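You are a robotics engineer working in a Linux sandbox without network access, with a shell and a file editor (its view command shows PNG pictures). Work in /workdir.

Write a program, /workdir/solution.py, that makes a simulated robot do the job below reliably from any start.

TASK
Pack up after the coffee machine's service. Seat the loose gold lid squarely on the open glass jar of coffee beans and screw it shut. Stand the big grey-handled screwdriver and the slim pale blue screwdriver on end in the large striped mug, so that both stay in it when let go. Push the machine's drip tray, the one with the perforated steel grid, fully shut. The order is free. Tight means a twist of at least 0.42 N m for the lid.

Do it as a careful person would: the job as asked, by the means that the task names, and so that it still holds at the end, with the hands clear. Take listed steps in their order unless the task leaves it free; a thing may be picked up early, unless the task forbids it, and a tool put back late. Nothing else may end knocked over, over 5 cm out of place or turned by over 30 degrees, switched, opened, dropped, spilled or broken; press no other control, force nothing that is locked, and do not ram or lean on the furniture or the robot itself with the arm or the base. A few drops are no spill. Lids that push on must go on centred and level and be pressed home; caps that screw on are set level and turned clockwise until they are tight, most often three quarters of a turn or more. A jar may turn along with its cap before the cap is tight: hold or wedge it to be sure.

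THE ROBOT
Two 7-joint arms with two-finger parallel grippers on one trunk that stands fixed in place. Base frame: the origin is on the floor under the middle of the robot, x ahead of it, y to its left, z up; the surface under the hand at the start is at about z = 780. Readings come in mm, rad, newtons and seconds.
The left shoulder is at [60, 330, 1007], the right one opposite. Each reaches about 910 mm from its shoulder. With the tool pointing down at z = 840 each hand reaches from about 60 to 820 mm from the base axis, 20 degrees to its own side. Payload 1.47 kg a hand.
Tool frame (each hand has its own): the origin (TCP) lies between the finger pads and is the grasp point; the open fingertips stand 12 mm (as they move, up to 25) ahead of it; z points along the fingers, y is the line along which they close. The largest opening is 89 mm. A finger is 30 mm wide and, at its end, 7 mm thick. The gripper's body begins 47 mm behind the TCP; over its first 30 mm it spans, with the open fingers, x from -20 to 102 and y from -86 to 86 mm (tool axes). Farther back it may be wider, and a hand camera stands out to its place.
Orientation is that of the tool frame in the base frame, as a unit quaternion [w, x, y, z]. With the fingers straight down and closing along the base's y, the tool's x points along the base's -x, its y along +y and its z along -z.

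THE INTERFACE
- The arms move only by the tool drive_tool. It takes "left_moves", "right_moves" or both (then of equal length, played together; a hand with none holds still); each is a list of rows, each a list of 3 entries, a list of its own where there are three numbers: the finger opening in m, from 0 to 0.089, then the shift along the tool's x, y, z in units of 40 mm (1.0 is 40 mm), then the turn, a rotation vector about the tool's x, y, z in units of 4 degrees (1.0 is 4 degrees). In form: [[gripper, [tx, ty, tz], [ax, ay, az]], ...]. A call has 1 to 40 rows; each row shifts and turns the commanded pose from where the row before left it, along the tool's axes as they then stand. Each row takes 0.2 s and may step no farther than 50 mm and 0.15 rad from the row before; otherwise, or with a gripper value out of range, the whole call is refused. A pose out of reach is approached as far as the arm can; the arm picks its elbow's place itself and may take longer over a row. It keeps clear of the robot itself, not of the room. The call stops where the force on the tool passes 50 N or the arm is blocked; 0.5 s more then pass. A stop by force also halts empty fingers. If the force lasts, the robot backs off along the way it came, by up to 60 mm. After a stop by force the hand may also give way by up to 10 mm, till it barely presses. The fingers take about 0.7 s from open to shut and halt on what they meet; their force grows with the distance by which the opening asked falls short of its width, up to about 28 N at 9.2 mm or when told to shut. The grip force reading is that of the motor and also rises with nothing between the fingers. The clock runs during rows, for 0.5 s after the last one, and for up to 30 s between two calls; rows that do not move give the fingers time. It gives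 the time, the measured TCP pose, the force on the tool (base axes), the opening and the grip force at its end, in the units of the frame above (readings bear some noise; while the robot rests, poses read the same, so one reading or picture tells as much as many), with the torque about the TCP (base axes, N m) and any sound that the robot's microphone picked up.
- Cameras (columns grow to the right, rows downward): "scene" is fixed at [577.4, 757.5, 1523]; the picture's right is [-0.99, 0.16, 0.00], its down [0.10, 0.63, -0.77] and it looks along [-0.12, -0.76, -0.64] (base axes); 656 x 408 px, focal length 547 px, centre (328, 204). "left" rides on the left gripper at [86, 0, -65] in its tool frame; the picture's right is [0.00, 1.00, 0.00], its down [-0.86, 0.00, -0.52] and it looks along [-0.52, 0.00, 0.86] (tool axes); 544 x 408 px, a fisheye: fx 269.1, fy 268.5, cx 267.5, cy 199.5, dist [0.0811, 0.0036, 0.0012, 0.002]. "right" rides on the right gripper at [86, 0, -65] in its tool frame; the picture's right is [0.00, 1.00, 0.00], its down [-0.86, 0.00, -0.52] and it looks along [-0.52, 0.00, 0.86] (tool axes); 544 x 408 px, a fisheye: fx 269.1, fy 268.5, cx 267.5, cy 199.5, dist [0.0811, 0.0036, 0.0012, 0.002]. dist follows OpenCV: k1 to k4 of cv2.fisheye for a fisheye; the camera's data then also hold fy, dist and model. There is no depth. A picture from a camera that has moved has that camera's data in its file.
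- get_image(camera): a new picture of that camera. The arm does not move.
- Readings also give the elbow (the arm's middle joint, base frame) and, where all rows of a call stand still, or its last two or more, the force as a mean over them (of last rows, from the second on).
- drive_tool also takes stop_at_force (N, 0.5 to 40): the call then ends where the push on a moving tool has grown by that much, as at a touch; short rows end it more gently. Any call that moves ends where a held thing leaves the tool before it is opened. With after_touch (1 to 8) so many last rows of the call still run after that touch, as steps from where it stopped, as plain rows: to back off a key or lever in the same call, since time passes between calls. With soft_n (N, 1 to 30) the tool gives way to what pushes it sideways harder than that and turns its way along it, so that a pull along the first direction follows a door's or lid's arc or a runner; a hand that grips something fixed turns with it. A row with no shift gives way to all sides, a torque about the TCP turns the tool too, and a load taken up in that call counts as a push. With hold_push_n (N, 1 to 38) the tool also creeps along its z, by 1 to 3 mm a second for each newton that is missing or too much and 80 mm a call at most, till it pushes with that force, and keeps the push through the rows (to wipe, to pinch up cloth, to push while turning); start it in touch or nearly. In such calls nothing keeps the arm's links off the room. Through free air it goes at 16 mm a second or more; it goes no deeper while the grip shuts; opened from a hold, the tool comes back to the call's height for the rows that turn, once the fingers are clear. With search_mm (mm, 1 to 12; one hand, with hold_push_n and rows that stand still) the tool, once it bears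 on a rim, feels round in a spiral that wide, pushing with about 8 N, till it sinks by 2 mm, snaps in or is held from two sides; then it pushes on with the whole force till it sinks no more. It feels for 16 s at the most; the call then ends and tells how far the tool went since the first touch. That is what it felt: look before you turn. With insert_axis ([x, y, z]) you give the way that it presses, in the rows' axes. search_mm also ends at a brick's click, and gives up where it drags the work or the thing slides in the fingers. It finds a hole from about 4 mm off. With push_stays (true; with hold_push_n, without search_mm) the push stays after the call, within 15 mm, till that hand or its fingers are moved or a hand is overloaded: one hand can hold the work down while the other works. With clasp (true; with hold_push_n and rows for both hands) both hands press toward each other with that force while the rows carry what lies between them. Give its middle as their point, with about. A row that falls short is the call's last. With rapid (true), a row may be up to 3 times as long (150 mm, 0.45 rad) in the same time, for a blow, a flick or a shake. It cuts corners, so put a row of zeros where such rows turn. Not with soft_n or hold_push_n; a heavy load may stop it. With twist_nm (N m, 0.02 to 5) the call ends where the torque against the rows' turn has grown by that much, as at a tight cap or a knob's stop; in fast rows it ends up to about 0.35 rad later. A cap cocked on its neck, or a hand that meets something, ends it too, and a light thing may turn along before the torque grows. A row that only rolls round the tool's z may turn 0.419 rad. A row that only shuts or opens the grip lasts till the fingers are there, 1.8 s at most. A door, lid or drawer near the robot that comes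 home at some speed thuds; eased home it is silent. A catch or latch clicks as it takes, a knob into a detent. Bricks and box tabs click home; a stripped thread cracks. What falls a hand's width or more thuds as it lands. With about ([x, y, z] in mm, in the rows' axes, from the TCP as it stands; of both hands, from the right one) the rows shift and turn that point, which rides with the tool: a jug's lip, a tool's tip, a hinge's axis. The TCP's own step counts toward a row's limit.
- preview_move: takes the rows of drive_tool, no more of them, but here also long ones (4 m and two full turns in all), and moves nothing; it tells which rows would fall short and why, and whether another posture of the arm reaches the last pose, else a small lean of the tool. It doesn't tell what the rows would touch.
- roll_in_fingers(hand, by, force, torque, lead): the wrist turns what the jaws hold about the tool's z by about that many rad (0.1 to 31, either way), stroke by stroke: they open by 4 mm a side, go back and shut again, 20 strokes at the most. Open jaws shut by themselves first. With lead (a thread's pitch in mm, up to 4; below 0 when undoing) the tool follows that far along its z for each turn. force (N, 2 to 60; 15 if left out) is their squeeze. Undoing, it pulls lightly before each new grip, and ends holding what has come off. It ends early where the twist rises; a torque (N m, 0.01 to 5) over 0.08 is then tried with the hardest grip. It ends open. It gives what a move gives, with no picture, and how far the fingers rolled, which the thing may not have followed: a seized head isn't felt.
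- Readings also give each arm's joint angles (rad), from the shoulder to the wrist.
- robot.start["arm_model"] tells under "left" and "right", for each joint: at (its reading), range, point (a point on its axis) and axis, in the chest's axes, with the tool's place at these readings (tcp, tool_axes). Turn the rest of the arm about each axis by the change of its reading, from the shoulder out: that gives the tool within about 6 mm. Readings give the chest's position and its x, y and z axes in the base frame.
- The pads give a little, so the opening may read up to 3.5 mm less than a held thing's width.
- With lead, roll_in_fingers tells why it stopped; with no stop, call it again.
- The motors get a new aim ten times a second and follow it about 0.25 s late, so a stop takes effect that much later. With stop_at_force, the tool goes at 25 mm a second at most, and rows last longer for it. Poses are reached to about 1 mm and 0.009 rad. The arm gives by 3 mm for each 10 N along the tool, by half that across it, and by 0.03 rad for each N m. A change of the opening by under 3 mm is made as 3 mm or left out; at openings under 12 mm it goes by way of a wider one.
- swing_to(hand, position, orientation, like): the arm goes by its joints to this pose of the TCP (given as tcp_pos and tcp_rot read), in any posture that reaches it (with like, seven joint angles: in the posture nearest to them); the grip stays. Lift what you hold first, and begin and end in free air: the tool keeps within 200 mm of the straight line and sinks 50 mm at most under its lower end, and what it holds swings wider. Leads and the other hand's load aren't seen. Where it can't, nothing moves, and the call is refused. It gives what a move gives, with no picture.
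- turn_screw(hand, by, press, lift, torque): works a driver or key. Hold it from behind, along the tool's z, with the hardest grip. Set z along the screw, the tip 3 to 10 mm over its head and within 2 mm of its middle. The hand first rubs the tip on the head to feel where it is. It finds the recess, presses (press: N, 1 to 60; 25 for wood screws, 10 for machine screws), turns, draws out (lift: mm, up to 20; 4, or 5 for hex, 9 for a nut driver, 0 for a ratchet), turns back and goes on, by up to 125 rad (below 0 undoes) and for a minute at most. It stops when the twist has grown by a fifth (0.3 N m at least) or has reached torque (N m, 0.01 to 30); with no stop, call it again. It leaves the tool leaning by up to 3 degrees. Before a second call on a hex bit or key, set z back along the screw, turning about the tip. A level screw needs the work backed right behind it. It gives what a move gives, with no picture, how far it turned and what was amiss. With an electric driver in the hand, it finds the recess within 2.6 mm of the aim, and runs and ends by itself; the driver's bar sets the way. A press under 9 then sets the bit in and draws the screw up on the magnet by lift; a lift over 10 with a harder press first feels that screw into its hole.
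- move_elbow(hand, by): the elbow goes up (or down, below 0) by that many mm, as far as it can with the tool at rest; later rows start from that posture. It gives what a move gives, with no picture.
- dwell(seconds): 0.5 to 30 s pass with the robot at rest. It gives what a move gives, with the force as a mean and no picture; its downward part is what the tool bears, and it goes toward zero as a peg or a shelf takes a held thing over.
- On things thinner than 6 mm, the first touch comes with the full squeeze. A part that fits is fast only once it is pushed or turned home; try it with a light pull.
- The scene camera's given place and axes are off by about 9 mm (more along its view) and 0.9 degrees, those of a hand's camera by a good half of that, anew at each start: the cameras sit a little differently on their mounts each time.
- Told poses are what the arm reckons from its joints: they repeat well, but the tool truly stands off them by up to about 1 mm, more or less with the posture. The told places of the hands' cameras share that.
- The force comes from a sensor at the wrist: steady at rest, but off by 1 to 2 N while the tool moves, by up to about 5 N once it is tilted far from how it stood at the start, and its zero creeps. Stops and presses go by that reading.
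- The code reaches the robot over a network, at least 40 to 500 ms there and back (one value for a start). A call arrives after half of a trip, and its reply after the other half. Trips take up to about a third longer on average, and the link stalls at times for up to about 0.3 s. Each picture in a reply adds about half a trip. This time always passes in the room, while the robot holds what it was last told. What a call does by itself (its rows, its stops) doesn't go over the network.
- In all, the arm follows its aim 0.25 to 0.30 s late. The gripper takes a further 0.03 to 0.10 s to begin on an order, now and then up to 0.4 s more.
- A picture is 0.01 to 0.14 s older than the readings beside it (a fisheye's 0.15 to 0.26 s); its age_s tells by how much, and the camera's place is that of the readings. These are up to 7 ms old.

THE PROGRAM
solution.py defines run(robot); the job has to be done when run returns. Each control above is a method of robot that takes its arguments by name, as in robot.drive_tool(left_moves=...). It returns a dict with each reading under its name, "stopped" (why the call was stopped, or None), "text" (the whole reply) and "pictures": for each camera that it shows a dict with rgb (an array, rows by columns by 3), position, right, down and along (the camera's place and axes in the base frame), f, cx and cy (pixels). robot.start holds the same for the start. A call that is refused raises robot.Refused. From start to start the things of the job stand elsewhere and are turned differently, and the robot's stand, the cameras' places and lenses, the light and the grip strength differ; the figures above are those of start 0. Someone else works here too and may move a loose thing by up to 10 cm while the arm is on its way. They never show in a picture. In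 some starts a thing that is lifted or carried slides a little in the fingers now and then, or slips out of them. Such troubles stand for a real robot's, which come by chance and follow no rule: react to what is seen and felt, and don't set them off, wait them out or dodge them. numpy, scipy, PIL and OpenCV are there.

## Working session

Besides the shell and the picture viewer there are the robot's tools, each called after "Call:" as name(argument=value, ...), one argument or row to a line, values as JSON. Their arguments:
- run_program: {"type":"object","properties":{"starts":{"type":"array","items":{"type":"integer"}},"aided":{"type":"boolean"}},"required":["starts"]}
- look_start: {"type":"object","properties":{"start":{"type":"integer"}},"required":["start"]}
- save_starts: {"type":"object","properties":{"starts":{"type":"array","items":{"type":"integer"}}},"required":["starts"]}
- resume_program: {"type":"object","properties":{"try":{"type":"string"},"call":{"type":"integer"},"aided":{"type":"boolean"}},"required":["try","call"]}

Start 0 reads:
time_s: 0.0
left_tcp_pos: [333.6, 204.2, 1182.7]
left_tcp_rot: [0.0, 0.001, 1.0, 0.0]
left_ft_force: [0.0, 0.0, 0.0]
left_ft_torque: [0.0, 0.0, 0.0]
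left_finger_gap: 88.9
left_grip_force: 0.1
left_joint angles: [0.812, -0.531, -0.237, 1.887, -0.122, 1.772, -2.56]
left_elbow: [-3.1, 413.9, 1285.0]
right_tcp_pos: [482.6, -94.3, 1158.5]
right_tcp_rot: [0.001, 0.001, 1.0, 0.001]
right_ft_force: [0.0, 0.0, 0.0]
right_ft_torque: [0.0, 0.0, 0.0]
right_finger_gap: 88.9
right_grip_force: 0.1
right_joint angles: [0.3, 0.075, 0.223, 1.401, -0.017, 1.665, -2.618]
right_elbow: [126.0, -297.1, 1294.9]
chest position: [-0.0, -0.1, 1007.0]
chest axes: [[1.0, -0.0004, 0.0], [0.0004, 1.0, 0.0], [0.0, 0.0, 1.0]]
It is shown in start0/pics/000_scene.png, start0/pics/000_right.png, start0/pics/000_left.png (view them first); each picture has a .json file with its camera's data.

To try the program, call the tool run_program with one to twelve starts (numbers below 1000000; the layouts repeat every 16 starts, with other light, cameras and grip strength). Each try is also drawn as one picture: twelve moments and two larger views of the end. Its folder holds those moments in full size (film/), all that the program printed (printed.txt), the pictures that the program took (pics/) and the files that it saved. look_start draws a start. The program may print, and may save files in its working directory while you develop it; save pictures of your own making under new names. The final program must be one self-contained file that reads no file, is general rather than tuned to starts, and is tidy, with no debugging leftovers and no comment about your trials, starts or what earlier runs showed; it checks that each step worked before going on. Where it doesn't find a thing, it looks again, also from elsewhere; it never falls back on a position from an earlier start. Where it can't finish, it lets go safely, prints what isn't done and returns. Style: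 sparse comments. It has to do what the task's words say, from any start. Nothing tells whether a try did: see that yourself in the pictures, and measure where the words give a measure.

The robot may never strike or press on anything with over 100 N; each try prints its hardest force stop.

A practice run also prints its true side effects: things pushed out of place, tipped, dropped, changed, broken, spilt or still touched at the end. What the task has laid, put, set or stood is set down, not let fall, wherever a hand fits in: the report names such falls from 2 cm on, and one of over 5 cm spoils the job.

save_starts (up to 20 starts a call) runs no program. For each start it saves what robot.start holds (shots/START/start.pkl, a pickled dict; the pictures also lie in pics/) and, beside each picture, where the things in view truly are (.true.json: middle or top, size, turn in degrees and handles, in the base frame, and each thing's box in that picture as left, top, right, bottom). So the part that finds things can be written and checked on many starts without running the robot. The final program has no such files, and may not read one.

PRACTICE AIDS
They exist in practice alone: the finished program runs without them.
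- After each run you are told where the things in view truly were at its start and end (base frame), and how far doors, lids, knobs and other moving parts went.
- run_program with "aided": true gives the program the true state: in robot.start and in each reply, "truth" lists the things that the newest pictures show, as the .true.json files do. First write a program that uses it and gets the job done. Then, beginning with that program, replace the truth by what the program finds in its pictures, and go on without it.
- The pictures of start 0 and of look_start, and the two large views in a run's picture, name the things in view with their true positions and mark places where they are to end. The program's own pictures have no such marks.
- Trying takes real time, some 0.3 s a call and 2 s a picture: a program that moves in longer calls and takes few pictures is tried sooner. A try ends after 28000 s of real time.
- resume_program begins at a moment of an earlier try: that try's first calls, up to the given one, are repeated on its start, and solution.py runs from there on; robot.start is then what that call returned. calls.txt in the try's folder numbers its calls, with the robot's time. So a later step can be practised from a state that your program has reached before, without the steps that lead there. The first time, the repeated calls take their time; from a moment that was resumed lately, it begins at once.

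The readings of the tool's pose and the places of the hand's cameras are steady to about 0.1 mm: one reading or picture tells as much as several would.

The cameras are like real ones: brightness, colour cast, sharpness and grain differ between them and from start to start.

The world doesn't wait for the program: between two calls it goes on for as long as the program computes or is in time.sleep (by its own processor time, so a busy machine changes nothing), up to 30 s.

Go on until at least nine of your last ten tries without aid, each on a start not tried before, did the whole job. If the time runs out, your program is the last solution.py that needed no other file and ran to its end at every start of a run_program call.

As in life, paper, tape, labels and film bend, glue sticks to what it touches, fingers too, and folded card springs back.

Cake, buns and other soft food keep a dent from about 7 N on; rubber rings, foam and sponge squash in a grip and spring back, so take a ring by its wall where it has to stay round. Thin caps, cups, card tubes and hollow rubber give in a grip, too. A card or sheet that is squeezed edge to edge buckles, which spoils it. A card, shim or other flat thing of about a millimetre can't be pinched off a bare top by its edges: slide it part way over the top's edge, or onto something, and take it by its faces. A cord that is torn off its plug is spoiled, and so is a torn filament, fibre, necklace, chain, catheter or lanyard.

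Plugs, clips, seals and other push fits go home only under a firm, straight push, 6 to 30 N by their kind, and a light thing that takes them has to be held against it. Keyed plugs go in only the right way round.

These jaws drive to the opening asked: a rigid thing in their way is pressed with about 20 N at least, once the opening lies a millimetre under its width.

```bash
cd /workdir && ls -laR . | head -50 && cat start0/pics/*.json && nproc && free -g && python3 -c "import cv2, scipy, numpy; print(cv2.__version__, scipy.__version__, numpy.__version__)"; pip list 2>/dev/null
```

```text
.:
total 16
drwxr-xr-x  4 agent agent 4096 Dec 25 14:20 .
drwxr-xr-x 22 root  root  4096 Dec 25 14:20 ..
drwxr-xr-x  2 agent agent 4096 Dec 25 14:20 pics
drwxr-xr-x  3 agent agent 4096 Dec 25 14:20 start0

./pics:
total 8
drwxr-xr-x 2 agent agent 4096 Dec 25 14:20 .
drwxr-xr-x 4 agent agent 4096 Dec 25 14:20 ..

./start0:
total 12
drwxr-xr-x 3 agent agent 4096 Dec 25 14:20 .
drwxr-xr-x 4 agent agent 4096 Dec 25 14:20 ..
drwxr-xr-x 2 agent agent 4096 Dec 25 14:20 pics

./start0/pics:
total 1192
drwxr-xr-x 2 agent agent   4096 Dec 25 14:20 .
drwxr-xr-x 3 agent agent   4096 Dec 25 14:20 ..
-rw-r--r-- 1 agent agent    266 Jan  1  1970 000_left.json
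-rw-r--r-- 1 agent agent 345154 Jan  1  1970 000_left.png
-rw-r--r-- 1 agent agent    267 Jan  1  1970 000_right.json
-rw-r--r-- 1 agent agent 372103 Jan  1  1970 000_right.png
-rw-r--r-- 1 agent agent    196 Jan  1  1970 000_scene.json
-rw-r--r-- 1 agent agent 476159 Jan  1  1970 000_scene.png
{"position": [247.9, 204.5, 1247.5], "right": [0.0017, 1.0, 0.0002], "down": [0.855, -0.0016, 0.5186], "along": [0.5186, -0.0007, -0.855], "f": 269.1, "cx": 267.5, "cy": 199.5, "fy": 268.5, "dist": [0.0811, 0.0036, 0.0012, 0.002], "model": "fisheye", "age_s": 0.223}{"position": [397.2, -94.9, 1222.4], "right": [0.0027, 1.0, 0.0011], "down": [0.8543, -0.0029, 0.5197], "along": [0.5197, -0.0005, -0.8543], "f": 269.1, "cx": 267.5, "cy": 199.5, "fy": 268.5, "dist": [0.0811, 0.0036, 0.0012, 0.002], "model": "fisheye", "age_s": 0.21}{"position": [577.4, 757.5, 1523.0], "right": [-0.9876, 0.1569, 0.0], "down": [0.1004, 0.6322, -0.7683], "along": [-0.1205, -0.7587, -0.6401], "f": 546.7, "cx": 328.0, "cy": 204.0, "age_s": 0.111}2
               total        used        free      shared  buff/cache   available
Mem:               3           0           3           0           0           3
Swap:              0           0           0
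4.12.0 1.16.1 2.3.5
```

View /workdir/start0/pics/000_scene.png

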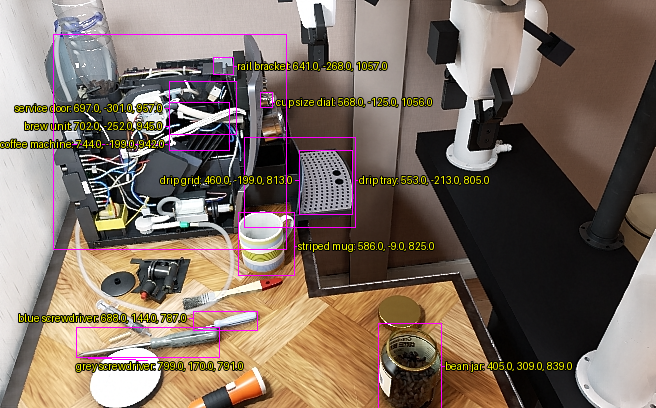

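View /workdir/start0/pics/000_right.png

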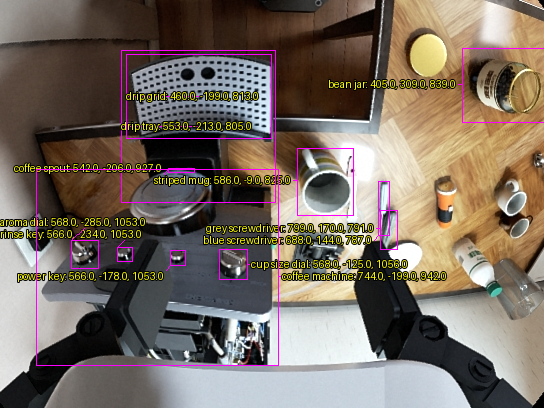

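View /workdir/start0/pics/000_left.png

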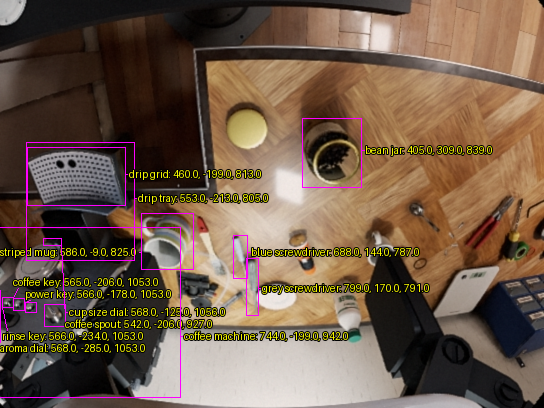

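Call:
save_starts(
  starts=[0,1,2,3,4,5,6,7,8,9,10,11,12,13,14,15],
)

```text
shots/0: start.pkl, pics/000_scene.true.json, pics/000_right.true.json, pics/000_left.true.json
shots/1: start.pkl, pics/000_scene.true.json, pics/000_right.true.json, pics/000_left.true.json
shots/2: start.pkl, pics/000_scene.true.json, pics/000_right.true.json, pics/000_left.true.json
shots/3: start.pkl, pics/000_scene.true.json, pics/000_right.true.json, pics/000_left.true.json
shots/4: start.pkl, pics/000_scene.true.json, pics/000_right.true.json, pics/000_left.true.json
shots/5: start.pkl, pics/000_scene.true.json, pics/000_right.true.json, pics/000_left.true.json
shots/6: start.pkl, pics/000_scene.true.json, pics/000_right.true.json, pics/000_left.true.json
shots/7: start.pkl, pics/000_scene.true.json, pics/000_right.true.json, pics/000_left.true.json
shots/8: start.pkl, pics/000_scene.true.json, pics/000_right.true.json, pics/000_left.true.json
shots/9: start.pkl, pics/000_scene.true.json, pics/000_right.true.json, pics/000_left.true.json
shots/10: start.pkl, pics/000_scene.true.json, pics/000_right.true.json, pics/000_left.true.json
shots/11: start.pkl, pics/000_scene.true.json, pics/000_right.true.json, pics/000_left.true.json
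shots/12: start.pkl, pics/000_scene.true.json, pics/000_right.true.json, pics/000_left.true.json
shots/13: start.pkl, pics/000_scene.true.json, pics/000_right.true.json, pics/000_left.true.json
shots/14: start.pkl, pics/000_scene.true.json, pics/000_right.true.json, pics/000_left.true.json
shots/15: start.pkl, pics/000_scene.true.json, pics/000_right.true.json, pics/000_left.true.json
```

```bash
cd /workdir && ls -R shots/0 && for c in scene right left; do echo $c; cat shots/0/pics/000_$c.true.json; echo; done; python3 -c "
import pickle
d=pickle.load(open('shots/0/start.pkl','rb'))
for k,v in d.items():
    if k=='pictures':
        for c,p in v.items(): print(c,{a:(b if a!='rgb' else b.shape) for a,b in p.items()})
    else: print(k,repr(v))
"
```

```text
shots/0:
pics
start.pkl

shots/0/pics:
000_left.json
000_left.png
000_left.true.json
000_right.json
000_right.png
000_right.true.json
000_scene.json
000_scene.png
000_scene.true.json
scene
{"time_s": 0.0, "things": [{"name": "bean jar", "centre": [405.0, 309.0, 839.0], "size": [84.0, 84.0, 118.0], "yaw": 6.0, "tilt": 0, "foot_top_z": [780.0, 898.0], "box": [378, 323, 441, 408]}, {"name": "grey screwdriver", "centre": [799.0, 170.0, 791.0], "size": [219.0, 24.0, 21.0], "yaw": -178.0, "tilt": 0, "foot_top_z": [780.0, 801.0], "box": [76, 327, 219, 357]}, {"name": "striped mug", "centre": [586.0, -9.0, 825.0], "size": [113.0, 80.0, 91.0], "yaw": -149.0, "tilt": 0, "foot_top_z": [780.0, 871.0], "box": [238, 212, 294, 275]}, {"name": "blue screwdriver", "centre": [688.0, 144.0, 787.0], "size": [130.0, 16.0, 14.0], "yaw": -172.0, "tilt": 0, "foot_top_z": [780.0, 794.0], "box": [193, 311, 257, 330]}, {"name": "drip tray", "centre": [553.0, -213.0, 805.0], "handles": [[395.0, -200.0, 807.0]], "moves": "slides", "axis": [-1.0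, 0.0, 0.0], "now": 115.0, "shut_open": [0.0, 230.0], "box": [244, 137, 355, 227]}, {"name": "cup size dial", "centre": [568.0, -125.0, 1056.0], "handles": [[562.0, -124.0, 1056.0]], "moves": "turns", "axis": [1.0, -0.08, 0.0], "pivot": [576.0, -125.0, 1056.0], "now": 0.0, "shut_open": [0.0, 120.0], "box": [260, 92, 272, 107]}, {"name": "power key", "centre": [566.0, -178.0, 1053.0], "moves": "slides", "axis": [1.0, -0.07, 0.05], "now": -0.0, "shut_open": [0.0, 2.0]}, {"name": "coffee key", "centre": [565.0, -206.0, 1053.0], "moves": "slides", "axis": [1.0, 0.0, 0.05], "now": -0.0, "shut_open": [0.0, 2.0]}, {"name": "rinse key", "centre": [566.0, -234.0, 1053.0], "moves": "slides", "axis": [1.0, 0.07, 0.05], "now": -0.0, "shut_open": [0.0, 2.0]}, {"name": "aroma dial", "centre": [568.0, -285.0, 1053.0], "handles": [[562.0, -285.0, 1053.0]], "moves": "turns", "axis": [1.0, 0.08, 0.0], "pivot": [576.0, -284.0, 1053.0], "now": 0.0, "shut_open": [0.0, 120.0]}, {"name": "rail bracket", "centre": [641.0, -268.0, 1057.0], "handles": [[641.0, -275.0, 1068.0]], "moves": "slides", "axis": [0.0, -1.0, 0.0], "now": 0.0, "shut_open": [0.0, 8.0], "box": [213, 57, 233, 74]}, {"name": "coffee spout", "centre": [542.0, -206.0, 927.0], "handles": [[540.0, -206.0, 923.0]], "moves": "slides", "axis": [0.0, 0.0, -1.0], "now": 0.0, "shut_open": [0.0, 12.0]}, {"name": "brew unit", "centre": [702.0, -252.0, 945.0], "size": [105.0, 70.0, 107.0], "yaw": 180.0, "tilt": 0, "foot_top_z": [892.0, 999.0], "box": [169, 102, 229, 150]}, {"name": "service door", "centre": [697.0, -301.0, 957.0], "handles": [[643.0, -314.0, 958.0]], "moves": "turns", "axis": [0.0, 0.0, 1.0], "pivot": [770.0, -304.0, 960.0], "now": 0.0, "shut_open": [0.0, 100.0], "box": [169, 81, 236, 134]}, {"name": "drip grid", "centre":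 [460.0, -199.0, 813.0], "size": [123.0, 217.0, 2.0], "yaw": 180.0, "tilt": 0, "foot_top_z": [812.0, 814.0], "box": [299, 150, 352, 214]}, {"name": "coffee machine", "centre": [744.0, -199.0, 942.0], "size": [420.0, 251.0, 324.0], "yaw": 180.0, "tilt": 0, "foot_top_z": [780.0, 1104.0], "box": [53, 34, 286, 249]}]}
right
{"time_s": 0.0, "things": [{"name": "bean jar", "centre": [405.0, 309.0, 839.0], "size": [84.0, 84.0, 118.0], "yaw": 6.0, "tilt": 0, "foot_top_z": [780.0, 898.0], "box": [462, 48, 552, 122]}, {"name": "grey screwdriver", "centre": [799.0, 170.0, 791.0], "size": [219.0, 24.0, 21.0], "yaw": -178.0, "tilt": 0, "foot_top_z": [780.0, 801.0], "box": [380, 210, 397, 249]}, {"name": "striped mug", "centre": [586.0, -9.0, 825.0], "size": [113.0, 80.0, 91.0], "yaw": -149.0, "tilt": 0, "foot_top_z": [780.0, 871.0], "box": [297, 148, 353, 215]}, {"name": "blue screwdriver", "centre": [688.0, 144.0, 787.0], "size": [130.0, 16.0, 14.0], "yaw": -172.0, "tilt": 0, "foot_top_z": [780.0, 794.0], "box": [378, 181, 389, 235]}, {"name": "drip tray", "centre": [553.0, -213.0, 805.0], "handles": [[395.0, -200.0, 807.0]], "moves": "slides", "axis": [-1.0, 0.0, 0.0], "now": 115.0, "shut_open": [0.0, 230.0], "box": [121, 50, 275, 202]}, {"name": "cup size dial", "centre": [568.0, -125.0, 1056.0], "handles": [[562.0, -124.0, 1056.0]], "moves": "turns", "axis": [1.0, -0.08, 0.0], "pivot": [576.0, -125.0, 1056.0], "now": 0.0, "shut_open": [0.0, 120.0], "box": [219, 249, 247, 279]}, {"name": "power key", "centre": [566.0, -178.0, 1053.0], "moves": "slides", "axis": [1.0, -0.07, 0.05], "now": -0.0, "shut_open": [0.0, 2.0], "box": [170, 250, 185, 265]}, {"name": "coffee key", "centre": [565.0, -206.0, 1053.0], "moves": "slides", "axis": [1.0, 0.0, 0.05], "now": -0.0, "shut_open": [0.0,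 2.0]}, {"name": "rinse key", "centre": [566.0, -234.0, 1053.0], "moves": "slides", "axis": [1.0, 0.07, 0.05], "now": -0.0, "shut_open": [0.0, 2.0], "box": [117, 247, 132, 261]}, {"name": "aroma dial", "centre": [568.0, -285.0, 1053.0], "handles": [[562.0, -285.0, 1053.0]], "moves": "turns", "axis": [1.0, 0.08, 0.0], "pivot": [576.0, -284.0, 1053.0], "now": 0.0, "shut_open": [0.0, 120.0], "box": [71, 240, 98, 268]}, {"name": "rail bracket", "centre": [641.0, -268.0, 1057.0], "handles": [[641.0, -275.0, 1068.0]], "moves": "slides", "axis": [0.0, -1.0, 0.0], "now": 0.0, "shut_open": [0.0, 8.0]}, {"name": "coffee spout", "centre": [542.0, -206.0, 927.0], "handles": [[540.0, -206.0, 923.0]], "moves": "slides", "axis": [0.0, 0.0, -1.0], "now": 0.0, "shut_open": [0.0, 12.0], "box": [168, 168, 194, 172]}, {"name": "brew unit", "centre": [702.0, -252.0, 945.0], "size": [105.0, 70.0, 107.0], "yaw": 180.0, "tilt": 0, "foot_top_z": [892.0, 999.0]}, {"name": "service door", "centre": [697.0, -301.0, 957.0], "handles": [[643.0, -314.0, 958.0]], "moves": "turns", "axis": [0.0, 0.0, 1.0], "pivot": [770.0, -304.0, 960.0], "now": 0.0, "shut_open": [0.0, 100.0]}, {"name": "drip grid", "centre": [460.0, -199.0, 813.0], "size": [123.0, 217.0, 2.0], "yaw": 180.0, "tilt": 0, "foot_top_z": [812.0, 814.0], "box": [126, 54, 271, 138]}, {"name": "coffee machine", "centre": [744.0, -199.0, 942.0], "size": [420.0, 251.0, 324.0], "yaw": 180.0, "tilt": 0, "foot_top_z": [780.0, 1104.0], "box": [36, 169, 278, 365]}]}
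left
{"time_s": 0.0, "things": [{"name": "bean jar", "centre": [405.0, 309.0, 839.0], "size": [84.0, 84.0, 118.0], "yaw": 6.0, "tilt": 0, "foot_top_z": [780.0, 898.0], "box": [302, 118, 361, 187]}, {"name": "grey screwdriver", "centre": [799.0, 170.0, 791.0], "size": [219.0, 24.0, 21.0], "yaw": -178.0, "tilt": 0, "foot_top_z": [780.0, 801.0], "box": [246, 258, 258, 315]}, {"name": "striped mug", "centre": [586.0, -9.0, 825.0], "size": [113.0, 80.0, 91.0], "yaw": -149.0, "tilt": 0, "foot_top_z": [780.0, 871.0], "box": [141, 213, 193, 269]}, {"name": "blue screwdriver", "centre": [688.0, 144.0, 787.0], "size": [130.0, 16.0, 14.0], "yaw": -172.0, "tilt": 0, "foot_top_z": [780.0, 794.0], "box": [233, 235, 247, 278]}, {"name": "drip tray", "centre": [553.0, -213.0, 805.0], "handles": [[395.0, -200.0, 807.0]], "moves": "slides", "axis": [-1.0, 0.0, 0.0], "now": 115.0, "shut_open": [0.0, 230.0], "box": [26, 142, 134, 260]}, {"name": "cup size dial", "centre": [568.0, -125.0, 1056.0], "handles": [[562.0, -124.0, 1056.0]], "moves": "turns", "axis": [1.0, -0.08, 0.0], "pivot": [576.0, -125.0, 1056.0], "now": 0.0, "shut_open": [0.0, 120.0], "box": [44, 304, 65, 326]}, {"name": "power key", "centre": [566.0, -178.0, 1053.0], "moves": "slides", "axis": [1.0, -0.07, 0.05], "now": -0.0, "shut_open": [0.0, 2.0], "box": [25, 302, 36, 312]}, {"name": "coffee key", "centre": [565.0, -206.0, 1053.0], "moves": "slides", "axis": [1.0, 0.0, 0.05], "now": -0.0, "shut_open": [0.0, 2.0], "box": [13, 298, 24, 310]}, {"name": "rinse key", "centre": [566.0, -234.0, 1053.0], "moves": "slides", "axis": [1.0, 0.07, 0.05], "now": -0.0, "shut_open": [0.0, 2.0], "box": [2, 297, 13, 307]}, {"name": "aroma dial", "centre": [568.0, -285.0, 1053.0], "handles": [[562.0, -285.0, 1053.0]], "moves": "turns", "axis":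 [1.0, 0.08, 0.0], "pivot": [576.0, -284.0, 1053.0], "now": 0.0, "shut_open": [0.0, 120.0], "box": [-18, 290, 0, 310]}, {"name": "rail bracket", "centre": [641.0, -268.0, 1057.0], "handles": [[641.0, -275.0, 1068.0]], "moves": "slides", "axis": [0.0, -1.0, 0.0], "now": 0.0, "shut_open": [0.0, 8.0]}, {"name": "coffee spout", "centre": [542.0, -206.0, 927.0], "handles": [[540.0, -206.0, 923.0]], "moves": "slides", "axis": [0.0, 0.0, -1.0], "now": 0.0, "shut_open": [0.0, 12.0], "box": [43, 238, 61, 245]}, {"name": "brew unit", "centre": [702.0, -252.0, 945.0], "size": [105.0, 70.0, 107.0], "yaw": 180.0, "tilt": 0, "foot_top_z": [892.0, 999.0]}, {"name": "service door", "centre": [697.0, -301.0, 957.0], "handles": [[643.0, -314.0, 958.0]], "moves": "turns", "axis": [0.0, 0.0, 1.0], "pivot": [770.0, -304.0, 960.0], "now": 0.0, "shut_open": [0.0, 100.0]}, {"name": "drip grid", "centre": [460.0, -199.0, 813.0], "size": [123.0, 217.0, 2.0], "yaw": 180.0, "tilt": 0, "foot_top_z": [812.0, 814.0], "box": [27, 147, 125, 205]}, {"name": "coffee machine", "centre": [744.0, -199.0, 942.0], "size": [420.0, 251.0, 324.0], "yaw": 180.0, "tilt": 0, "foot_top_z": [780.0, 1104.0], "box": [-41, 227, 180, 397]}]}
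stopped None
text 'time_s: 0.0\nleft_tcp_pos: [333.6, 204.2, 1182.7]\nleft_tcp_rot: [0.0, 0.001, 1.0, 0.0]\nleft_ft_force: [0.0, 0.0, 0.0]\nleft_ft_torque: [0.0, 0.0, 0.0]\nleft_finger_gap: 88.9\nleft_grip_force: 0.1\nleft_joint angles: [0.812, -0.531, -0.237, 1.887, -0.122, 1.772, -2.56]\nleft_elbow: [-3.1, 413.9, 1285.0]\nright_tcp_pos: [482.6, -94.3, 1158.5]\nright_tcp_rot: [0.001, 0.001, 1.0, 0.001]\nright_ft_force: [0.0, 0.0, 0.0]\nright_ft_torque: [0.0, 0.0, 0.0]\nright_finger_gap: 88.9\nright_grip_force: 0.1\nright_joint angles: [0.3, 0.075, 0.223, 1.401, -0.017, 1.665, -2.618]\nright_elbow: [126.0, -297.1, 1294.9]\nchest position: [-0.0, -0.1, 1007.0]\nchest axes: [[1.0, -0.0004, 0.0], [0.0004, 1.0, 0.0], [0.0, 0.0, 1.0]]'
time_s 0.0
left_tcp_pos [333.6, 204.2, 1182.7]
left_tcp_rot [0.0, 0.001, 1.0, 0.0]
left_ft_force [0.0, 0.0, 0.0]
left_ft_torque [0.0, 0.0, 0.0]
left_finger_gap 88.9
left_grip_force 0.1
left_joint angles [0.812, -0.531, -0.237, 1.887, -0.122, 1.772, -2.56]
left_elbow [-3.1, 413.9, 1285.0]
right_tcp_pos [482.6, -94.3, 1158.5]
right_tcp_rot [0.001, 0.001, 1.0, 0.001]
right_ft_force [0.0, 0.0, 0.0]
right_ft_torque [0.0, 0.0, 0.0]
right_finger_gap 88.9
right_grip_force 0.1
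right_joint angles [0.3, 0.075, 0.223, 1.401, -0.017, 1.665, -2.618]
right_elbow [126.0, -297.1, 1294.9]
chest position [-0.0, -0.1, 1007.0]
chest axes [[1.0, -0.0004, 0.0], [0.0004, 1.0, 0.0], [0.0, 0.0, 1.0]]
scene {'position': array([ 577.4,  757.5, 1523. ]), 'right': array([-0.9876,  0.1569,  0.    ]), 'down': array([ 0.1004,  0.6322, -0.7683]), 'along': array([-0.1205, -0.7587, -0.6401]), 'f': 546.7, 'cx': 328.0, 'cy': 204.0, 'age_s': 0.111, 'rgb': (408, 656, 3)}
right {'position': array([ 397.2,  -94.9, 1222.4]), 'right': array([0.0027, 1.    , 0.0011]), 'down': array([ 0.8543, -0.0029,  0.5197]), 'along': array([ 5.197e-01, -5.000e-04, -8.543e-01]), 'f': 269.1, 'cx': 267.5, 'cy': 199.5, 'fy': 268.5, 'dist': array([0.0811, 0.0036, 0.0012, 0.002 ]), 'model': 'fisheye', 'age_s': 0.21, 'rgb': (408, 544, 3)}
left {'position': array([ 247.9,  204.5, 1247.5]), 'right': array([1.7e-03, 1.0e+00, 2.0e-04]), 'down': array([ 0.855 , -0.0016,  0.5186]), 'along': array([ 5.186e-01, -7.000e-04, -8.550e-01]), 'f': 269.1, 'cx': 267.5, 'cy': 199.5, 'fy': 268.5, 'dist': array([0.0811, 0.0036, 0.0012, 0.002 ]), 'model': 'fisheye', 'age_s': 0.223, 'rgb': (408, 544, 3)}
arm_model {'left': {'at': [0.8121, -0.53128, -0.23736, 1.88722, -0.12235, 1.77168, -2.56057], 'range': [[-3.05433, 3.05433], [-2.02458, 2.05949], [-3.05433, 3.05433], [-0.05236, 3.15905], [-3.05433, 3.05433], [-1.65806, 3.10669], [-3.05433, 3.05433]], 'point': [[60.0, 330.0, 0.0], [60.0, 330.0, 0.0], [-42.1, 437.7, 252.6], [-2.9, 414.3, 278.5], [269.8, 246.1, 422.2], [269.8, 246.1, 422.2], [333.3, 204.3, 325.3]], 'axis': [[0.0, 0.0, -1.0], [0.7257, 0.688, 0.0], [0.3485, -0.3677, -0.8622], [0.566, 0.8158, -0.1191], [-0.8185, 0.5387, -0.1997], [0.5497, 0.8354, 0.0004], [-0.0004, -0.0002, 1.0]], 'slides': [False, False, False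, False, False, False, False], 'tcp': [333.4, 204.4, 175.5], 'tool_axes': [[-1.0, 0.0009, -0.0004], [0.0009, 1.0, 0.0002], [0.0004, 0.0002, -1.0]]}, 'right': {'at': [0.2995, 0.07575, 0.22375, 1.40098, -0.01676, 1.66487, -2.61869], 'range': [[-3.05433, 3.05433], [-2.02458, 2.05949], [-3.05433, 3.05433], [-0.05236, 3.15905], [-3.05433, 3.05433], [-1.65806, 3.10669], [-3.05433, 3.05433]], 'point': [[60.0, -330.0, 0.0], [60.0, -330.0, 0.0], [81.2, -323.5, 292.2], [126.5, -297.3, 288.3], [416.4, -132.4, 398.3], [416.4, -132.4, 398.3], [482.5, -94.5, 301.4]], 'axis': [[0.0, 0.0, 1.0], [-0.295, 0.9555, 0.0], [0.0722, 0.0223, 0.9971], [-0.4991, 0.8664, 0.0168], [0.8633, 0.4954, 0.0959], [-0.4977, 0.8673, 0.0], [0.0017, 0.001, -1.0]], 'slides': [False, False, False, False, False, False, False], 'tcp': [482.7, -94.3, 151.6], 'tool_axes': [[-1.0, 0.0019, -0.0017], [0.0019, 1.0, 0.001], [0.0017, 0.001, -1.0]]}}
```

```bash
cd /workdir && mkdir -p dev && cat > dev/summ.py <<'E'
import json,pickle,sys,glob
import numpy as np
for s in map(int,sys.argv[1:]):
    T={}
    for c in ['scene','right','left']:
        for t in json.load(open(f'shots/{s}/pics/000_{c}.true.json'))['things']:
            T[t['name']]=t
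    d=pickle.load(open(f'shots/{s}/start.pkl','rb'))
    print('==',s,'L',d['left_tcp_pos'],d['left_tcp_rot'],'R',d['right_tcp_pos'],d['right_tcp_rot'],'chest',d['chest position'],d['chest axes'][0],'cam',d['pictures']['scene']['position'],d['pictures']['scene']['f'])
    for n,t in T.items():
        if n in('drip tray',):
            print('  ',n,t['centre'],t['handles'],t['axis'],t['now'])
        elif 'size' in t and n not in ('brew unit',):
            print('  ',n,t['centre'],t['size'],t['yaw'],t['foot_top_z'])
E
python3 dev/summ.py $(seq 0 15)
python3 - <<'E'
import cv2,numpy as np
for c in ['scene','left','right']:
    ims=[cv2.imread(f'/workdir/shots/{s}/pics/000_{c}.png') for s in range(16)]
    for k in range(2):
        g=np.vstack([np.hstack(ims[k*8+i*2:k*8+i*2+2]) for i in range(4)])
        cv2.imwrite(f'/workdir/dev/m_{c}{k}.png',g)
E
```

```text
== 0 L [333.6, 204.2, 1182.7] [0.0, 0.001, 1.0, 0.0] R [482.6, -94.3, 1158.5] [0.001, 0.001, 1.0, 0.001] chest [-0.0, -0.1, 1007.0] [1.0, -0.0004, 0.0] cam [ 577.4  757.5 1523. ] 546.7
   bean jar [405.0, 309.0, 839.0] [84.0, 84.0, 118.0] 6.0 [780.0, 898.0]
   grey screwdriver [799.0, 170.0, 791.0] [219.0, 24.0, 21.0] -178.0 [780.0, 801.0]
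   striped mug [586.0, -9.0, 825.0] [113.0, 80.0, 91.0] -149.0 [780.0, 871.0]
   blue screwdriver [688.0, 144.0, 787.0] [130.0, 16.0, 14.0] -172.0 [780.0, 794.0]
   drip tray [553.0, -213.0, 805.0] [[395.0, -200.0, 807.0]] [-1.0, 0.0, 0.0] 115.0
   drip grid [460.0, -199.0, 813.0] [123.0, 217.0, 2.0] 180.0 [812.0, 814.0]
   coffee machine [744.0, -199.0, 942.0] [420.0, 251.0, 324.0] 180.0 [780.0, 1104.0]
== 1 L [418.4, 197.8, 1087.8] [0.0, 0.0, 1.0, 0.0] R [377.0, -106.7, 1085.5] [0.0, 0.0, 1.0, 0.0] chest [-0.1, -0.1, 1006.9] [1.0, 0.0, 0.0] cam [ 605.9  641.3 1511.8] 560.5
   bean jar [551.0, 151.0, 839.0] [84.0, 84.0, 118.0] 24.0 [780.0, 898.0]
   grey screwdriver [849.0, 170.0, 791.0] [219.0, 24.0, 21.0] -178.0 [780.0, 801.0]
   striped mug [636.0, -9.0, 825.0] [113.0, 80.0, 91.0] -149.0 [780.0, 871.0]
   blue screwdriver [738.0, 144.0, 787.0] [130.0, 16.0, 14.0] -172.0 [780.0, 794.0]
   drip tray [603.0, -212.0, 805.0] [[445.0, -200.0, 807.0]] [-1.0, 0.0, 0.0] 115.0
   lid [430.0, 170.0, 787.0] [72.0, 71.0, 15.0] -180.0 [780.0, 795.0]
   drip grid [510.0, -199.0, 813.0] [123.0, 217.0, 2.0] -180.0 [812.0, 814.0]
   grounds box [640.0, -224.0, 833.0] [108.0, 106.0, 94.0] -180.0 [786.0, 880.0]
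   pocket torch [722.0, 289.0, 797.0] [110.0, 40.0, 40.0] 20.0 [775.0, 820.0]
== 2 L [345.0, 185.7, 1178.5] [0.0, 0.0, 1.0, 0.0] R [383.3, -76.7, 1137.5] [0.0, -0.001, 1.0, -0.001] chest [0.1, 0.1, 1007.1] [1.0, 0.0, 0.0] cam [ 615.1  595.2 1693.6] 456.9
   bean jar [473.0, 342.0, 839.0] [84.0, 84.0, 118.0] -176.0 [780.0, 898.0]
   grey screwdriver [799.0, 120.0, 791.0] [219.0, 24.0, 21.0] -178.0 [780.0, 801.0]
   striped mug [586.0, -59.0, 825.0] [113.0, 80.0, 91.0] -149.0 [780.0, 871.0]
   blue screwdriver [688.0, 94.0, 787.0] [130.0, 16.0, 14.0] -172.0 [780.0, 794.0]
   drip tray [553.0, -262.0, 805.0] [[395.0, -250.0, 807.0]] [-1.0, 0.0, 0.0] 115.0
   drip grid [460.0, -249.0, 813.0] [123.0, 217.0, 2.0] -180.0 [812.0, 814.0]
   lid [380.0, 120.0, 787.0] [72.0, 71.0, 15.0] -180.0 [780.0, 795.0]
   grounds box [590.0, -274.0, 833.0] [108.0, 106.0, 94.0] -180.0 [786.0, 880.0]
== 3 L [328.2, 213.8, 1178.5] [0.0, 0.0, 1.0, 0.0] R [380.0, -98.2, 1137.1] [0.0, 0.0, 1.0, 0.0] chest [-0.0, -0.0, 1007.2] [1.0, 0.0, 0.0] cam [ 752.6  662.5 1679.6] 470.2
   bean jar [416.0, 428.0, 839.0] [84.0, 84.0, 118.0] -69.0 [780.0, 898.0]
   grey screwdriver [749.0, 170.0, 791.0] [219.0, 24.0, 21.0] -178.0 [780.0, 801.0]
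   striped mug [536.0, -9.0, 825.0] [113.0, 80.0, 91.0] -149.0 [780.0, 871.0]
   blue screwdriver [638.0, 144.0, 787.0] [130.0, 16.0, 14.0] -172.0 [780.0, 794.0]
   drip tray [503.0, -212.0, 805.0] [[345.0, -200.0, 807.0]] [-1.0, 0.0, 0.0] 115.0
   drip grid [410.0, -199.0, 813.0] [123.0, 217.0, 2.0] -180.0 [812.0, 814.0]
   grounds box [540.0, -224.0, 833.0] [108.0, 106.0, 94.0] -180.0 [786.0, 880.0]
== 4 L [347.3, 306.3, 1103.1] [0.0, 0.0, 1.0, 0.0] R [318.6, -34.7, 1138.0] [0.0, -0.001, 1.0, 0.0] chest [0.0, 0.0, 1007.0] [1.0, 0.0, 0.0] cam [ 498.8  683.6 1612.5] 500.6
   bean jar [353.0, 341.0, 839.0] [84.0, 84.0, 118.0] -54.0 [780.0, 898.0]
   grey screwdriver [749.0, 220.0, 791.0] [219.0, 24.0, 21.0] -178.0 [780.0, 801.0]
   striped mug [536.0, 41.0, 825.0] [113.0, 80.0, 91.0] -149.0 [780.0, 871.0]
   blue screwdriver [638.0, 194.0, 787.0] [130.0, 16.0, 14.0] -172.0 [780.0, 794.0]
   drip tray [503.0, -162.0, 805.0] [[345.0, -150.0, 807.0]] [-1.0, 0.0, 0.0] 115.0
   lid [330.0, 220.0, 787.0] [72.0, 71.0, 15.0] -180.0 [780.0, 795.0]
   drip grid [410.0, -149.0, 813.0] [123.0, 217.0, 2.0] -180.0 [812.0, 814.0]
   pocket torch [622.0, 339.0, 797.0] [110.0, 40.0, 40.0] 20.0 [775.0, 820.0]
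== 5 L [340.6, 192.2, 1121.5] [-0.001, 0.001, 1.0, 0.0] R [530.5, -78.0, 1093.2] [0.001, 0.001, 1.0, 0.0] chest [0.0, -0.0, 1007.0] [1.0, -0.0004, 0.0] cam [ 466.2  620.6 1685.9] 523.6
   bean jar [307.0, 271.0, 839.0] [84.0, 84.0, 118.0] -162.0 [780.0, 898.0]
   grey screwdriver [799.0, 170.0, 791.0] [219.0, 24.0, 21.0] -178.0 [780.0, 801.0]
   striped mug [586.0, -9.0, 825.0] [113.0, 80.0, 91.0] -149.0 [780.0, 871.0]
   blue screwdriver [688.0, 144.0, 787.0] [130.0, 16.0, 14.0] -172.0 [780.0, 794.0]
   drip tray [553.0, -213.0, 805.0] [[395.0, -200.0, 807.0]] [-1.0, 0.0, 0.0] 115.0
   coffee machine [744.0, -199.0, 942.0] [420.0, 251.0, 324.0] 180.0 [780.0, 1104.0]
   drip grid [460.0, -199.0, 813.0] [123.0, 217.0, 2.0] 180.0 [812.0, 814.0]
== 6 L [319.1, 225.8, 1150.9] [-0.001, 0.001, 1.0, -0.001] R [460.7, -37.4, 1127.2] [-0.001, 0.0, 1.0, -0.001] chest [0.1, -0.1, 1006.9] [1.0, -0.0004, 0.0] cam [ 573.4  661.8 1661. ] 477.7
   bean jar [284.0, 346.0, 839.0] [84.0, 84.0, 118.0] 17.0 [780.0, 898.0]
   grey screwdriver [749.0, 220.0, 791.0] [219.0, 24.0, 21.0] -178.0 [780.0, 801.0]
   striped mug [536.0, 41.0, 825.0] [113.0, 80.0, 91.0] -149.0 [780.0, 871.0]
   blue screwdriver [638.0, 194.0, 787.0] [130.0, 16.0, 14.0] -172.0 [780.0, 794.0]
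   drip tray [503.0, -162.0, 805.0] [[345.0, -150.0, 807.0]] [-1.0, 0.0, 0.0] 115.0
   coffee machine [694.0, -149.0, 942.0] [420.0, 251.0, 324.0] 180.0 [780.0, 1104.0]
   drip grid [410.0, -149.0, 813.0] [123.0, 217.0, 2.0] 180.0 [812.0, 814.0]
== 7 L [342.6, 189.6, 1165.8] [0.0, 0.0, 1.0, 0.0] R [383.0, -82.1, 1097.7] [0.0, 0.0, 1.0, 0.0] chest [0.1, -0.0, 1007.0] [1.0, -0.0004, 0.0] cam [ 496.5  525.7 1673.5] 516.8
   bean jar [442.0, 240.0, 839.0] [84.0, 84.0, 118.0] 69.0 [780.0, 898.0]
   grey screwdriver [749.0, 170.0, 791.0] [219.0, 24.0, 21.0] -178.0 [780.0, 801.0]
   striped mug [536.0, -9.0, 825.0] [113.0, 80.0, 91.0] -149.0 [780.0, 871.0]
   blue screwdriver [638.0, 144.0, 787.0] [130.0, 16.0, 14.0] -172.0 [780.0, 794.0]
   drip tray [503.0, -212.0, 805.0] [[345.0, -200.0, 807.0]] [-1.0, 0.0, 0.0] 115.0
   drip grid [410.0, -199.0, 813.0] [123.0, 217.0, 2.0] 180.0 [812.0, 814.0]
   grounds box [540.0, -224.0, 833.0] [108.0, 106.0, 94.0] 180.0 [786.0, 880.0]
   coffee puck [566.0, -197.0, 796.0] [38.0, 38.0, 11.0] 180.0 [790.0, 801.0]
   lid [330.0, 170.0, 787.0] [72.0, 71.0, 15.0] 180.0 [780.0, 795.0]
== 8 L [328.1, 213.6, 1138.6] [0.0, 0.001, 1.0, 0.0] R [318.7, -35.2, 1156.8] [0.0, 0.0, 1.0, 0.0] chest [-0.0, -0.1, 1007.1] [1.0, -0.0004, 0.0] cam [ 690.3  686.1 1607.2] 508.2
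   bean jar [550.0, 330.0, 839.0] [84.0, 84.0, 118.0] -81.0 [780.0, 898.0]
   grey screwdriver [799.0, 220.0, 791.0] [219.0, 24.0, 21.0] -178.0 [780.0, 801.0]
   striped mug [586.0, 41.0, 825.0] [113.0, 80.0, 91.0] -149.0 [780.0, 871.0]
   blue screwdriver [688.0, 194.0, 787.0] [130.0, 16.0, 14.0] -172.0 [780.0, 794.0]
   drip tray [553.0, -163.0, 805.0] [[395.0, -150.0, 807.0]] [-1.0, 0.0, 0.0] 115.0
   lid [380.0, 220.0, 787.0] [72.0, 71.0, 15.0] 180.0 [780.0, 795.0]
   drip grid [460.0, -149.0, 813.0] [123.0, 217.0, 2.0] 180.0 [812.0, 814.0]
== 9 L [429.4, 236.2, 1084.3] [0.0, 0.001, 1.0, -0.002] R [380.8, -93.5, 1166.1] [0.0, 0.001, 1.0, 0.0] chest [0.1, -0.1, 1007.0] [1.0, -0.0004, 0.0] cam [ 705.2  830.8 1397.2] 542.1
   bean jar [407.0, 328.0, 839.0] [84.0, 84.0, 118.0] -5.0 [780.0, 898.0]
   grey screwdriver [799.0, 170.0, 791.0] [219.0, 24.0, 21.0] -178.0 [780.0, 801.0]
   striped mug [586.0, -9.0, 825.0] [113.0, 80.0, 91.0] -149.0 [780.0, 871.0]
   blue screwdriver [688.0, 144.0, 787.0] [130.0, 16.0, 14.0] -172.0 [780.0, 794.0]
   drip tray [553.0, -213.0, 805.0] [[395.0, -200.0, 807.0]] [-1.0, 0.0, 0.0] 115.0
   lid [380.0, 170.0, 787.0] [72.0, 71.0, 15.0] 180.0 [780.0, 795.0]
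   pocket torch [672.0, 289.0, 797.0] [110.0, 40.0, 40.0] 20.0 [775.0, 820.0]
   drip grid [460.0, -199.0, 813.0] [123.0, 217.0, 2.0] 180.0 [812.0, 814.0]
   espresso cup [630.0, 450.0, 808.0] [84.0, 60.0, 56.0] -160.0 [780.0, 836.0]
== 10 L [310.1, 239.7, 1178.7] [-0.001, -0.003, 1.0, -0.003] R [386.2, -62.8, 1153.8] [0.001, 0.0, 1.0, 0.0] chest [0.1, -0.1, 1006.7] [1.0, -0.0004, 0.0] cam [ 535.3  624.5 1729.8] 441.1
   bean jar [498.0, 406.0, 839.0] [84.0, 84.0, 118.0] 179.0 [780.0, 898.0]
   grey screwdriver [799.0, 170.0, 791.0] [219.0, 24.0, 21.0] -178.0 [780.0, 801.0]
   striped mug [586.0, -9.0, 825.0] [113.0, 80.0, 91.0] -149.0 [780.0, 871.0]
   blue screwdriver [688.0, 144.0, 787.0] [130.0, 16.0, 14.0] -172.0 [780.0, 794.0]
   drip tray [553.0, -213.0, 805.0] [[395.0, -200.0, 807.0]] [-1.0, 0.0, 0.0] 115.0
   drip grid [460.0, -199.0, 813.0] [123.0, 217.0, 2.0] 180.0 [812.0, 814.0]
   lid [380.0, 170.0, 787.0] [72.0, 71.0, 15.0] 180.0 [780.0, 795.0]
   grounds box [590.0, -224.0, 833.0] [108.0, 106.0, 94.0] 180.0 [786.0, 880.0]
== 11 L [342.6, 189.6, 1158.2] [0.0, 0.0, 1.0, 0.0] R [379.3, -97.1, 1094.1] [0.0, 0.0, 1.0, 0.0] chest [0.0, 0.1, 1007.0] [1.0, 0.0, 0.0] cam [ 692.3  703.1 1423.3] 518.9
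   bean jar [475.0, 180.0, 839.0] [84.0, 84.0, 118.0] -115.0 [780.0, 898.0]
   grey screwdriver [749.0, 170.0, 791.0] [219.0, 24.0, 21.0] -178.0 [780.0, 801.0]
   striped mug [536.0, -9.0, 825.0] [113.0, 80.0, 91.0] -149.0 [780.0, 871.0]
   blue screwdriver [638.0, 144.0, 787.0] [130.0, 16.0, 14.0] -172.0 [780.0, 794.0]
   drip tray [503.0, -212.0, 805.0] [[345.0, -200.0, 807.0]] [-1.0, 0.0, 0.0] 115.0
   drip grid [410.0, -199.0, 813.0] [123.0, 217.0, 2.0] -180.0 [812.0, 814.0]
   grounds box [540.0, -224.0, 833.0] [108.0, 106.0, 94.0] -180.0 [786.0, 880.0]
   coffee puck [566.0, -197.0, 796.0] [38.0, 38.0, 11.0] -180.0 [790.0, 801.0]
== 12 L [461.6, 335.4, 1121.1] [0.0, 0.001, 1.0, 0.0] R [372.2, -121.7, 1129.6] [0.0, 0.001, 1.0, 0.001] chest [-0.1, 0.2, 1006.8] [1.0, -0.0004, 0.0] cam [ 705.8  590.1 1666.5] 479.0
   bean jar [444.0, 348.0, 839.0] [84.0, 84.0, 118.0] 91.0 [780.0, 898.0]
   grey screwdriver [799.0, 170.0, 791.0] [219.0, 24.0, 21.0] -178.0 [780.0, 801.0]
   striped mug [586.0, -9.0, 825.0] [113.0, 80.0, 91.0] -149.0 [780.0, 871.0]
   blue screwdriver [688.0, 144.0, 787.0] [130.0, 16.0, 14.0] -172.0 [780.0, 794.0]
   drip tray [553.0, -213.0, 805.0] [[395.0, -200.0, 807.0]] [-1.0, 0.0, 0.0] 115.0
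   drip grid [460.0, -199.0, 813.0] [123.0, 217.0, 2.0] 180.0 [812.0, 814.0]
   espresso cup [630.0, 450.0, 808.0] [84.0, 60.0, 56.0] -160.0 [780.0, 836.0]
   lid [380.0, 170.0, 787.0] [72.0, 71.0, 15.0] 180.0 [780.0, 795.0]
   pocket torch [672.0, 289.0, 797.0] [110.0, 40.0, 40.0] 20.0 [775.0, 820.0]
== 13 L [379.3, 264.3, 1105.8] [0.0, 0.001, 1.0, 0.0] R [371.3, -123.9, 1143.7] [0.0, 0.0, 1.0, 0.0] chest [0.0, 0.0, 1007.0] [1.0, -0.0004, 0.0] cam [ 502.  1049.  1738.5] 560.5
   bean jar [441.0, 340.0, 839.0] [84.0, 84.0, 118.0] -162.0 [780.0, 898.0]
   grey screwdriver [849.0, 170.0, 791.0] [219.0, 24.0, 21.0] -178.0 [780.0, 801.0]
   striped mug [636.0, -9.0, 825.0] [113.0, 80.0, 91.0] -149.0 [780.0, 871.0]
   blue screwdriver [738.0, 144.0, 787.0] [130.0, 16.0, 14.0] -172.0 [780.0, 794.0]
   drip tray [603.0, -213.0, 805.0] [[445.0, -200.0, 807.0]] [-1.0, 0.0, 0.0] 115.0
   lid [430.0, 170.0, 787.0] [72.0, 71.0, 15.0] 180.0 [780.0, 795.0]
   drip grid [510.0, -199.0, 813.0] [123.0, 217.0, 2.0] 180.0 [812.0, 814.0]
   grounds box [640.0, -224.0, 833.0] [108.0, 106.0, 94.0] 180.0 [786.0, 880.0]
== 14 L [358.0, 159.4, 1134.7] [0.0, -0.001, 1.0, 0.0] R [375.4, -112.9, 1148.1] [0.001, -0.001, 1.0, 0.0] chest [0.2, -0.1, 1006.9] [1.0, 0.0, 0.0] cam [ 754.4  563.2 1689.2] 472.3
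   bean jar [428.0, 345.0, 839.0] [84.0, 84.0, 118.0] -56.0 [780.0, 898.0]
   grey screwdriver [799.0, 120.0, 791.0] [219.0, 24.0, 21.0] -178.0 [780.0, 801.0]
   striped mug [586.0, -59.0, 825.0] [113.0, 80.0, 91.0] -149.0 [780.0, 871.0]
   blue screwdriver [688.0, 94.0, 787.0] [130.0, 16.0, 14.0] -172.0 [780.0, 794.0]
   drip tray [553.0, -262.0, 805.0] [[395.0, -250.0, 807.0]] [-1.0, 0.0, 0.0] 115.0
   lid [380.0, 120.0, 787.0] [72.0, 71.0, 15.0] -180.0 [780.0, 795.0]
   drip grid [460.0, -249.0, 813.0] [123.0, 217.0, 2.0] -180.0 [812.0, 814.0]
   grounds box [590.0, -274.0, 833.0] [108.0, 106.0, 94.0] -180.0 [786.0, 880.0]
== 15 L [356.3, 162.7, 1165.5] [0.0, 0.0, 1.0, 0.0] R [378.9, -96.4, 1083.6] [-0.001, 0.0, 1.0, 0.0] chest [0.1, -0.0, 1006.9] [1.0, -0.0004, 0.0] cam [ 560.2  635.9 1604.2] 490.3
   bean jar [467.0, 278.0, 839.0] [84.0, 84.0, 118.0] 21.0 [780.0, 898.0]
   grey screwdriver [799.0, 120.0, 791.0] [219.0, 24.0, 21.0] -178.0 [780.0, 801.0]
   striped mug [586.0, -59.0, 825.0] [113.0, 80.0, 91.0] -149.0 [780.0, 871.0]
   blue screwdriver [688.0, 94.0, 787.0] [130.0, 16.0, 14.0] -172.0 [780.0, 794.0]
   drip tray [553.0, -263.0, 805.0] [[395.0, -250.0, 807.0]] [-1.0, 0.0, 0.0] 115.0
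   drip grid [460.0, -249.0, 813.0] [123.0, 217.0, 2.0] 180.0 [812.0, 814.0]
   lid [380.0, 120.0, 787.0] [72.0, 71.0, 15.0] 180.0 [780.0, 795.0]
   grounds box [590.0, -274.0, 833.0] [108.0, 106.0, 94.0] 180.0 [786.0, 880.0]
```

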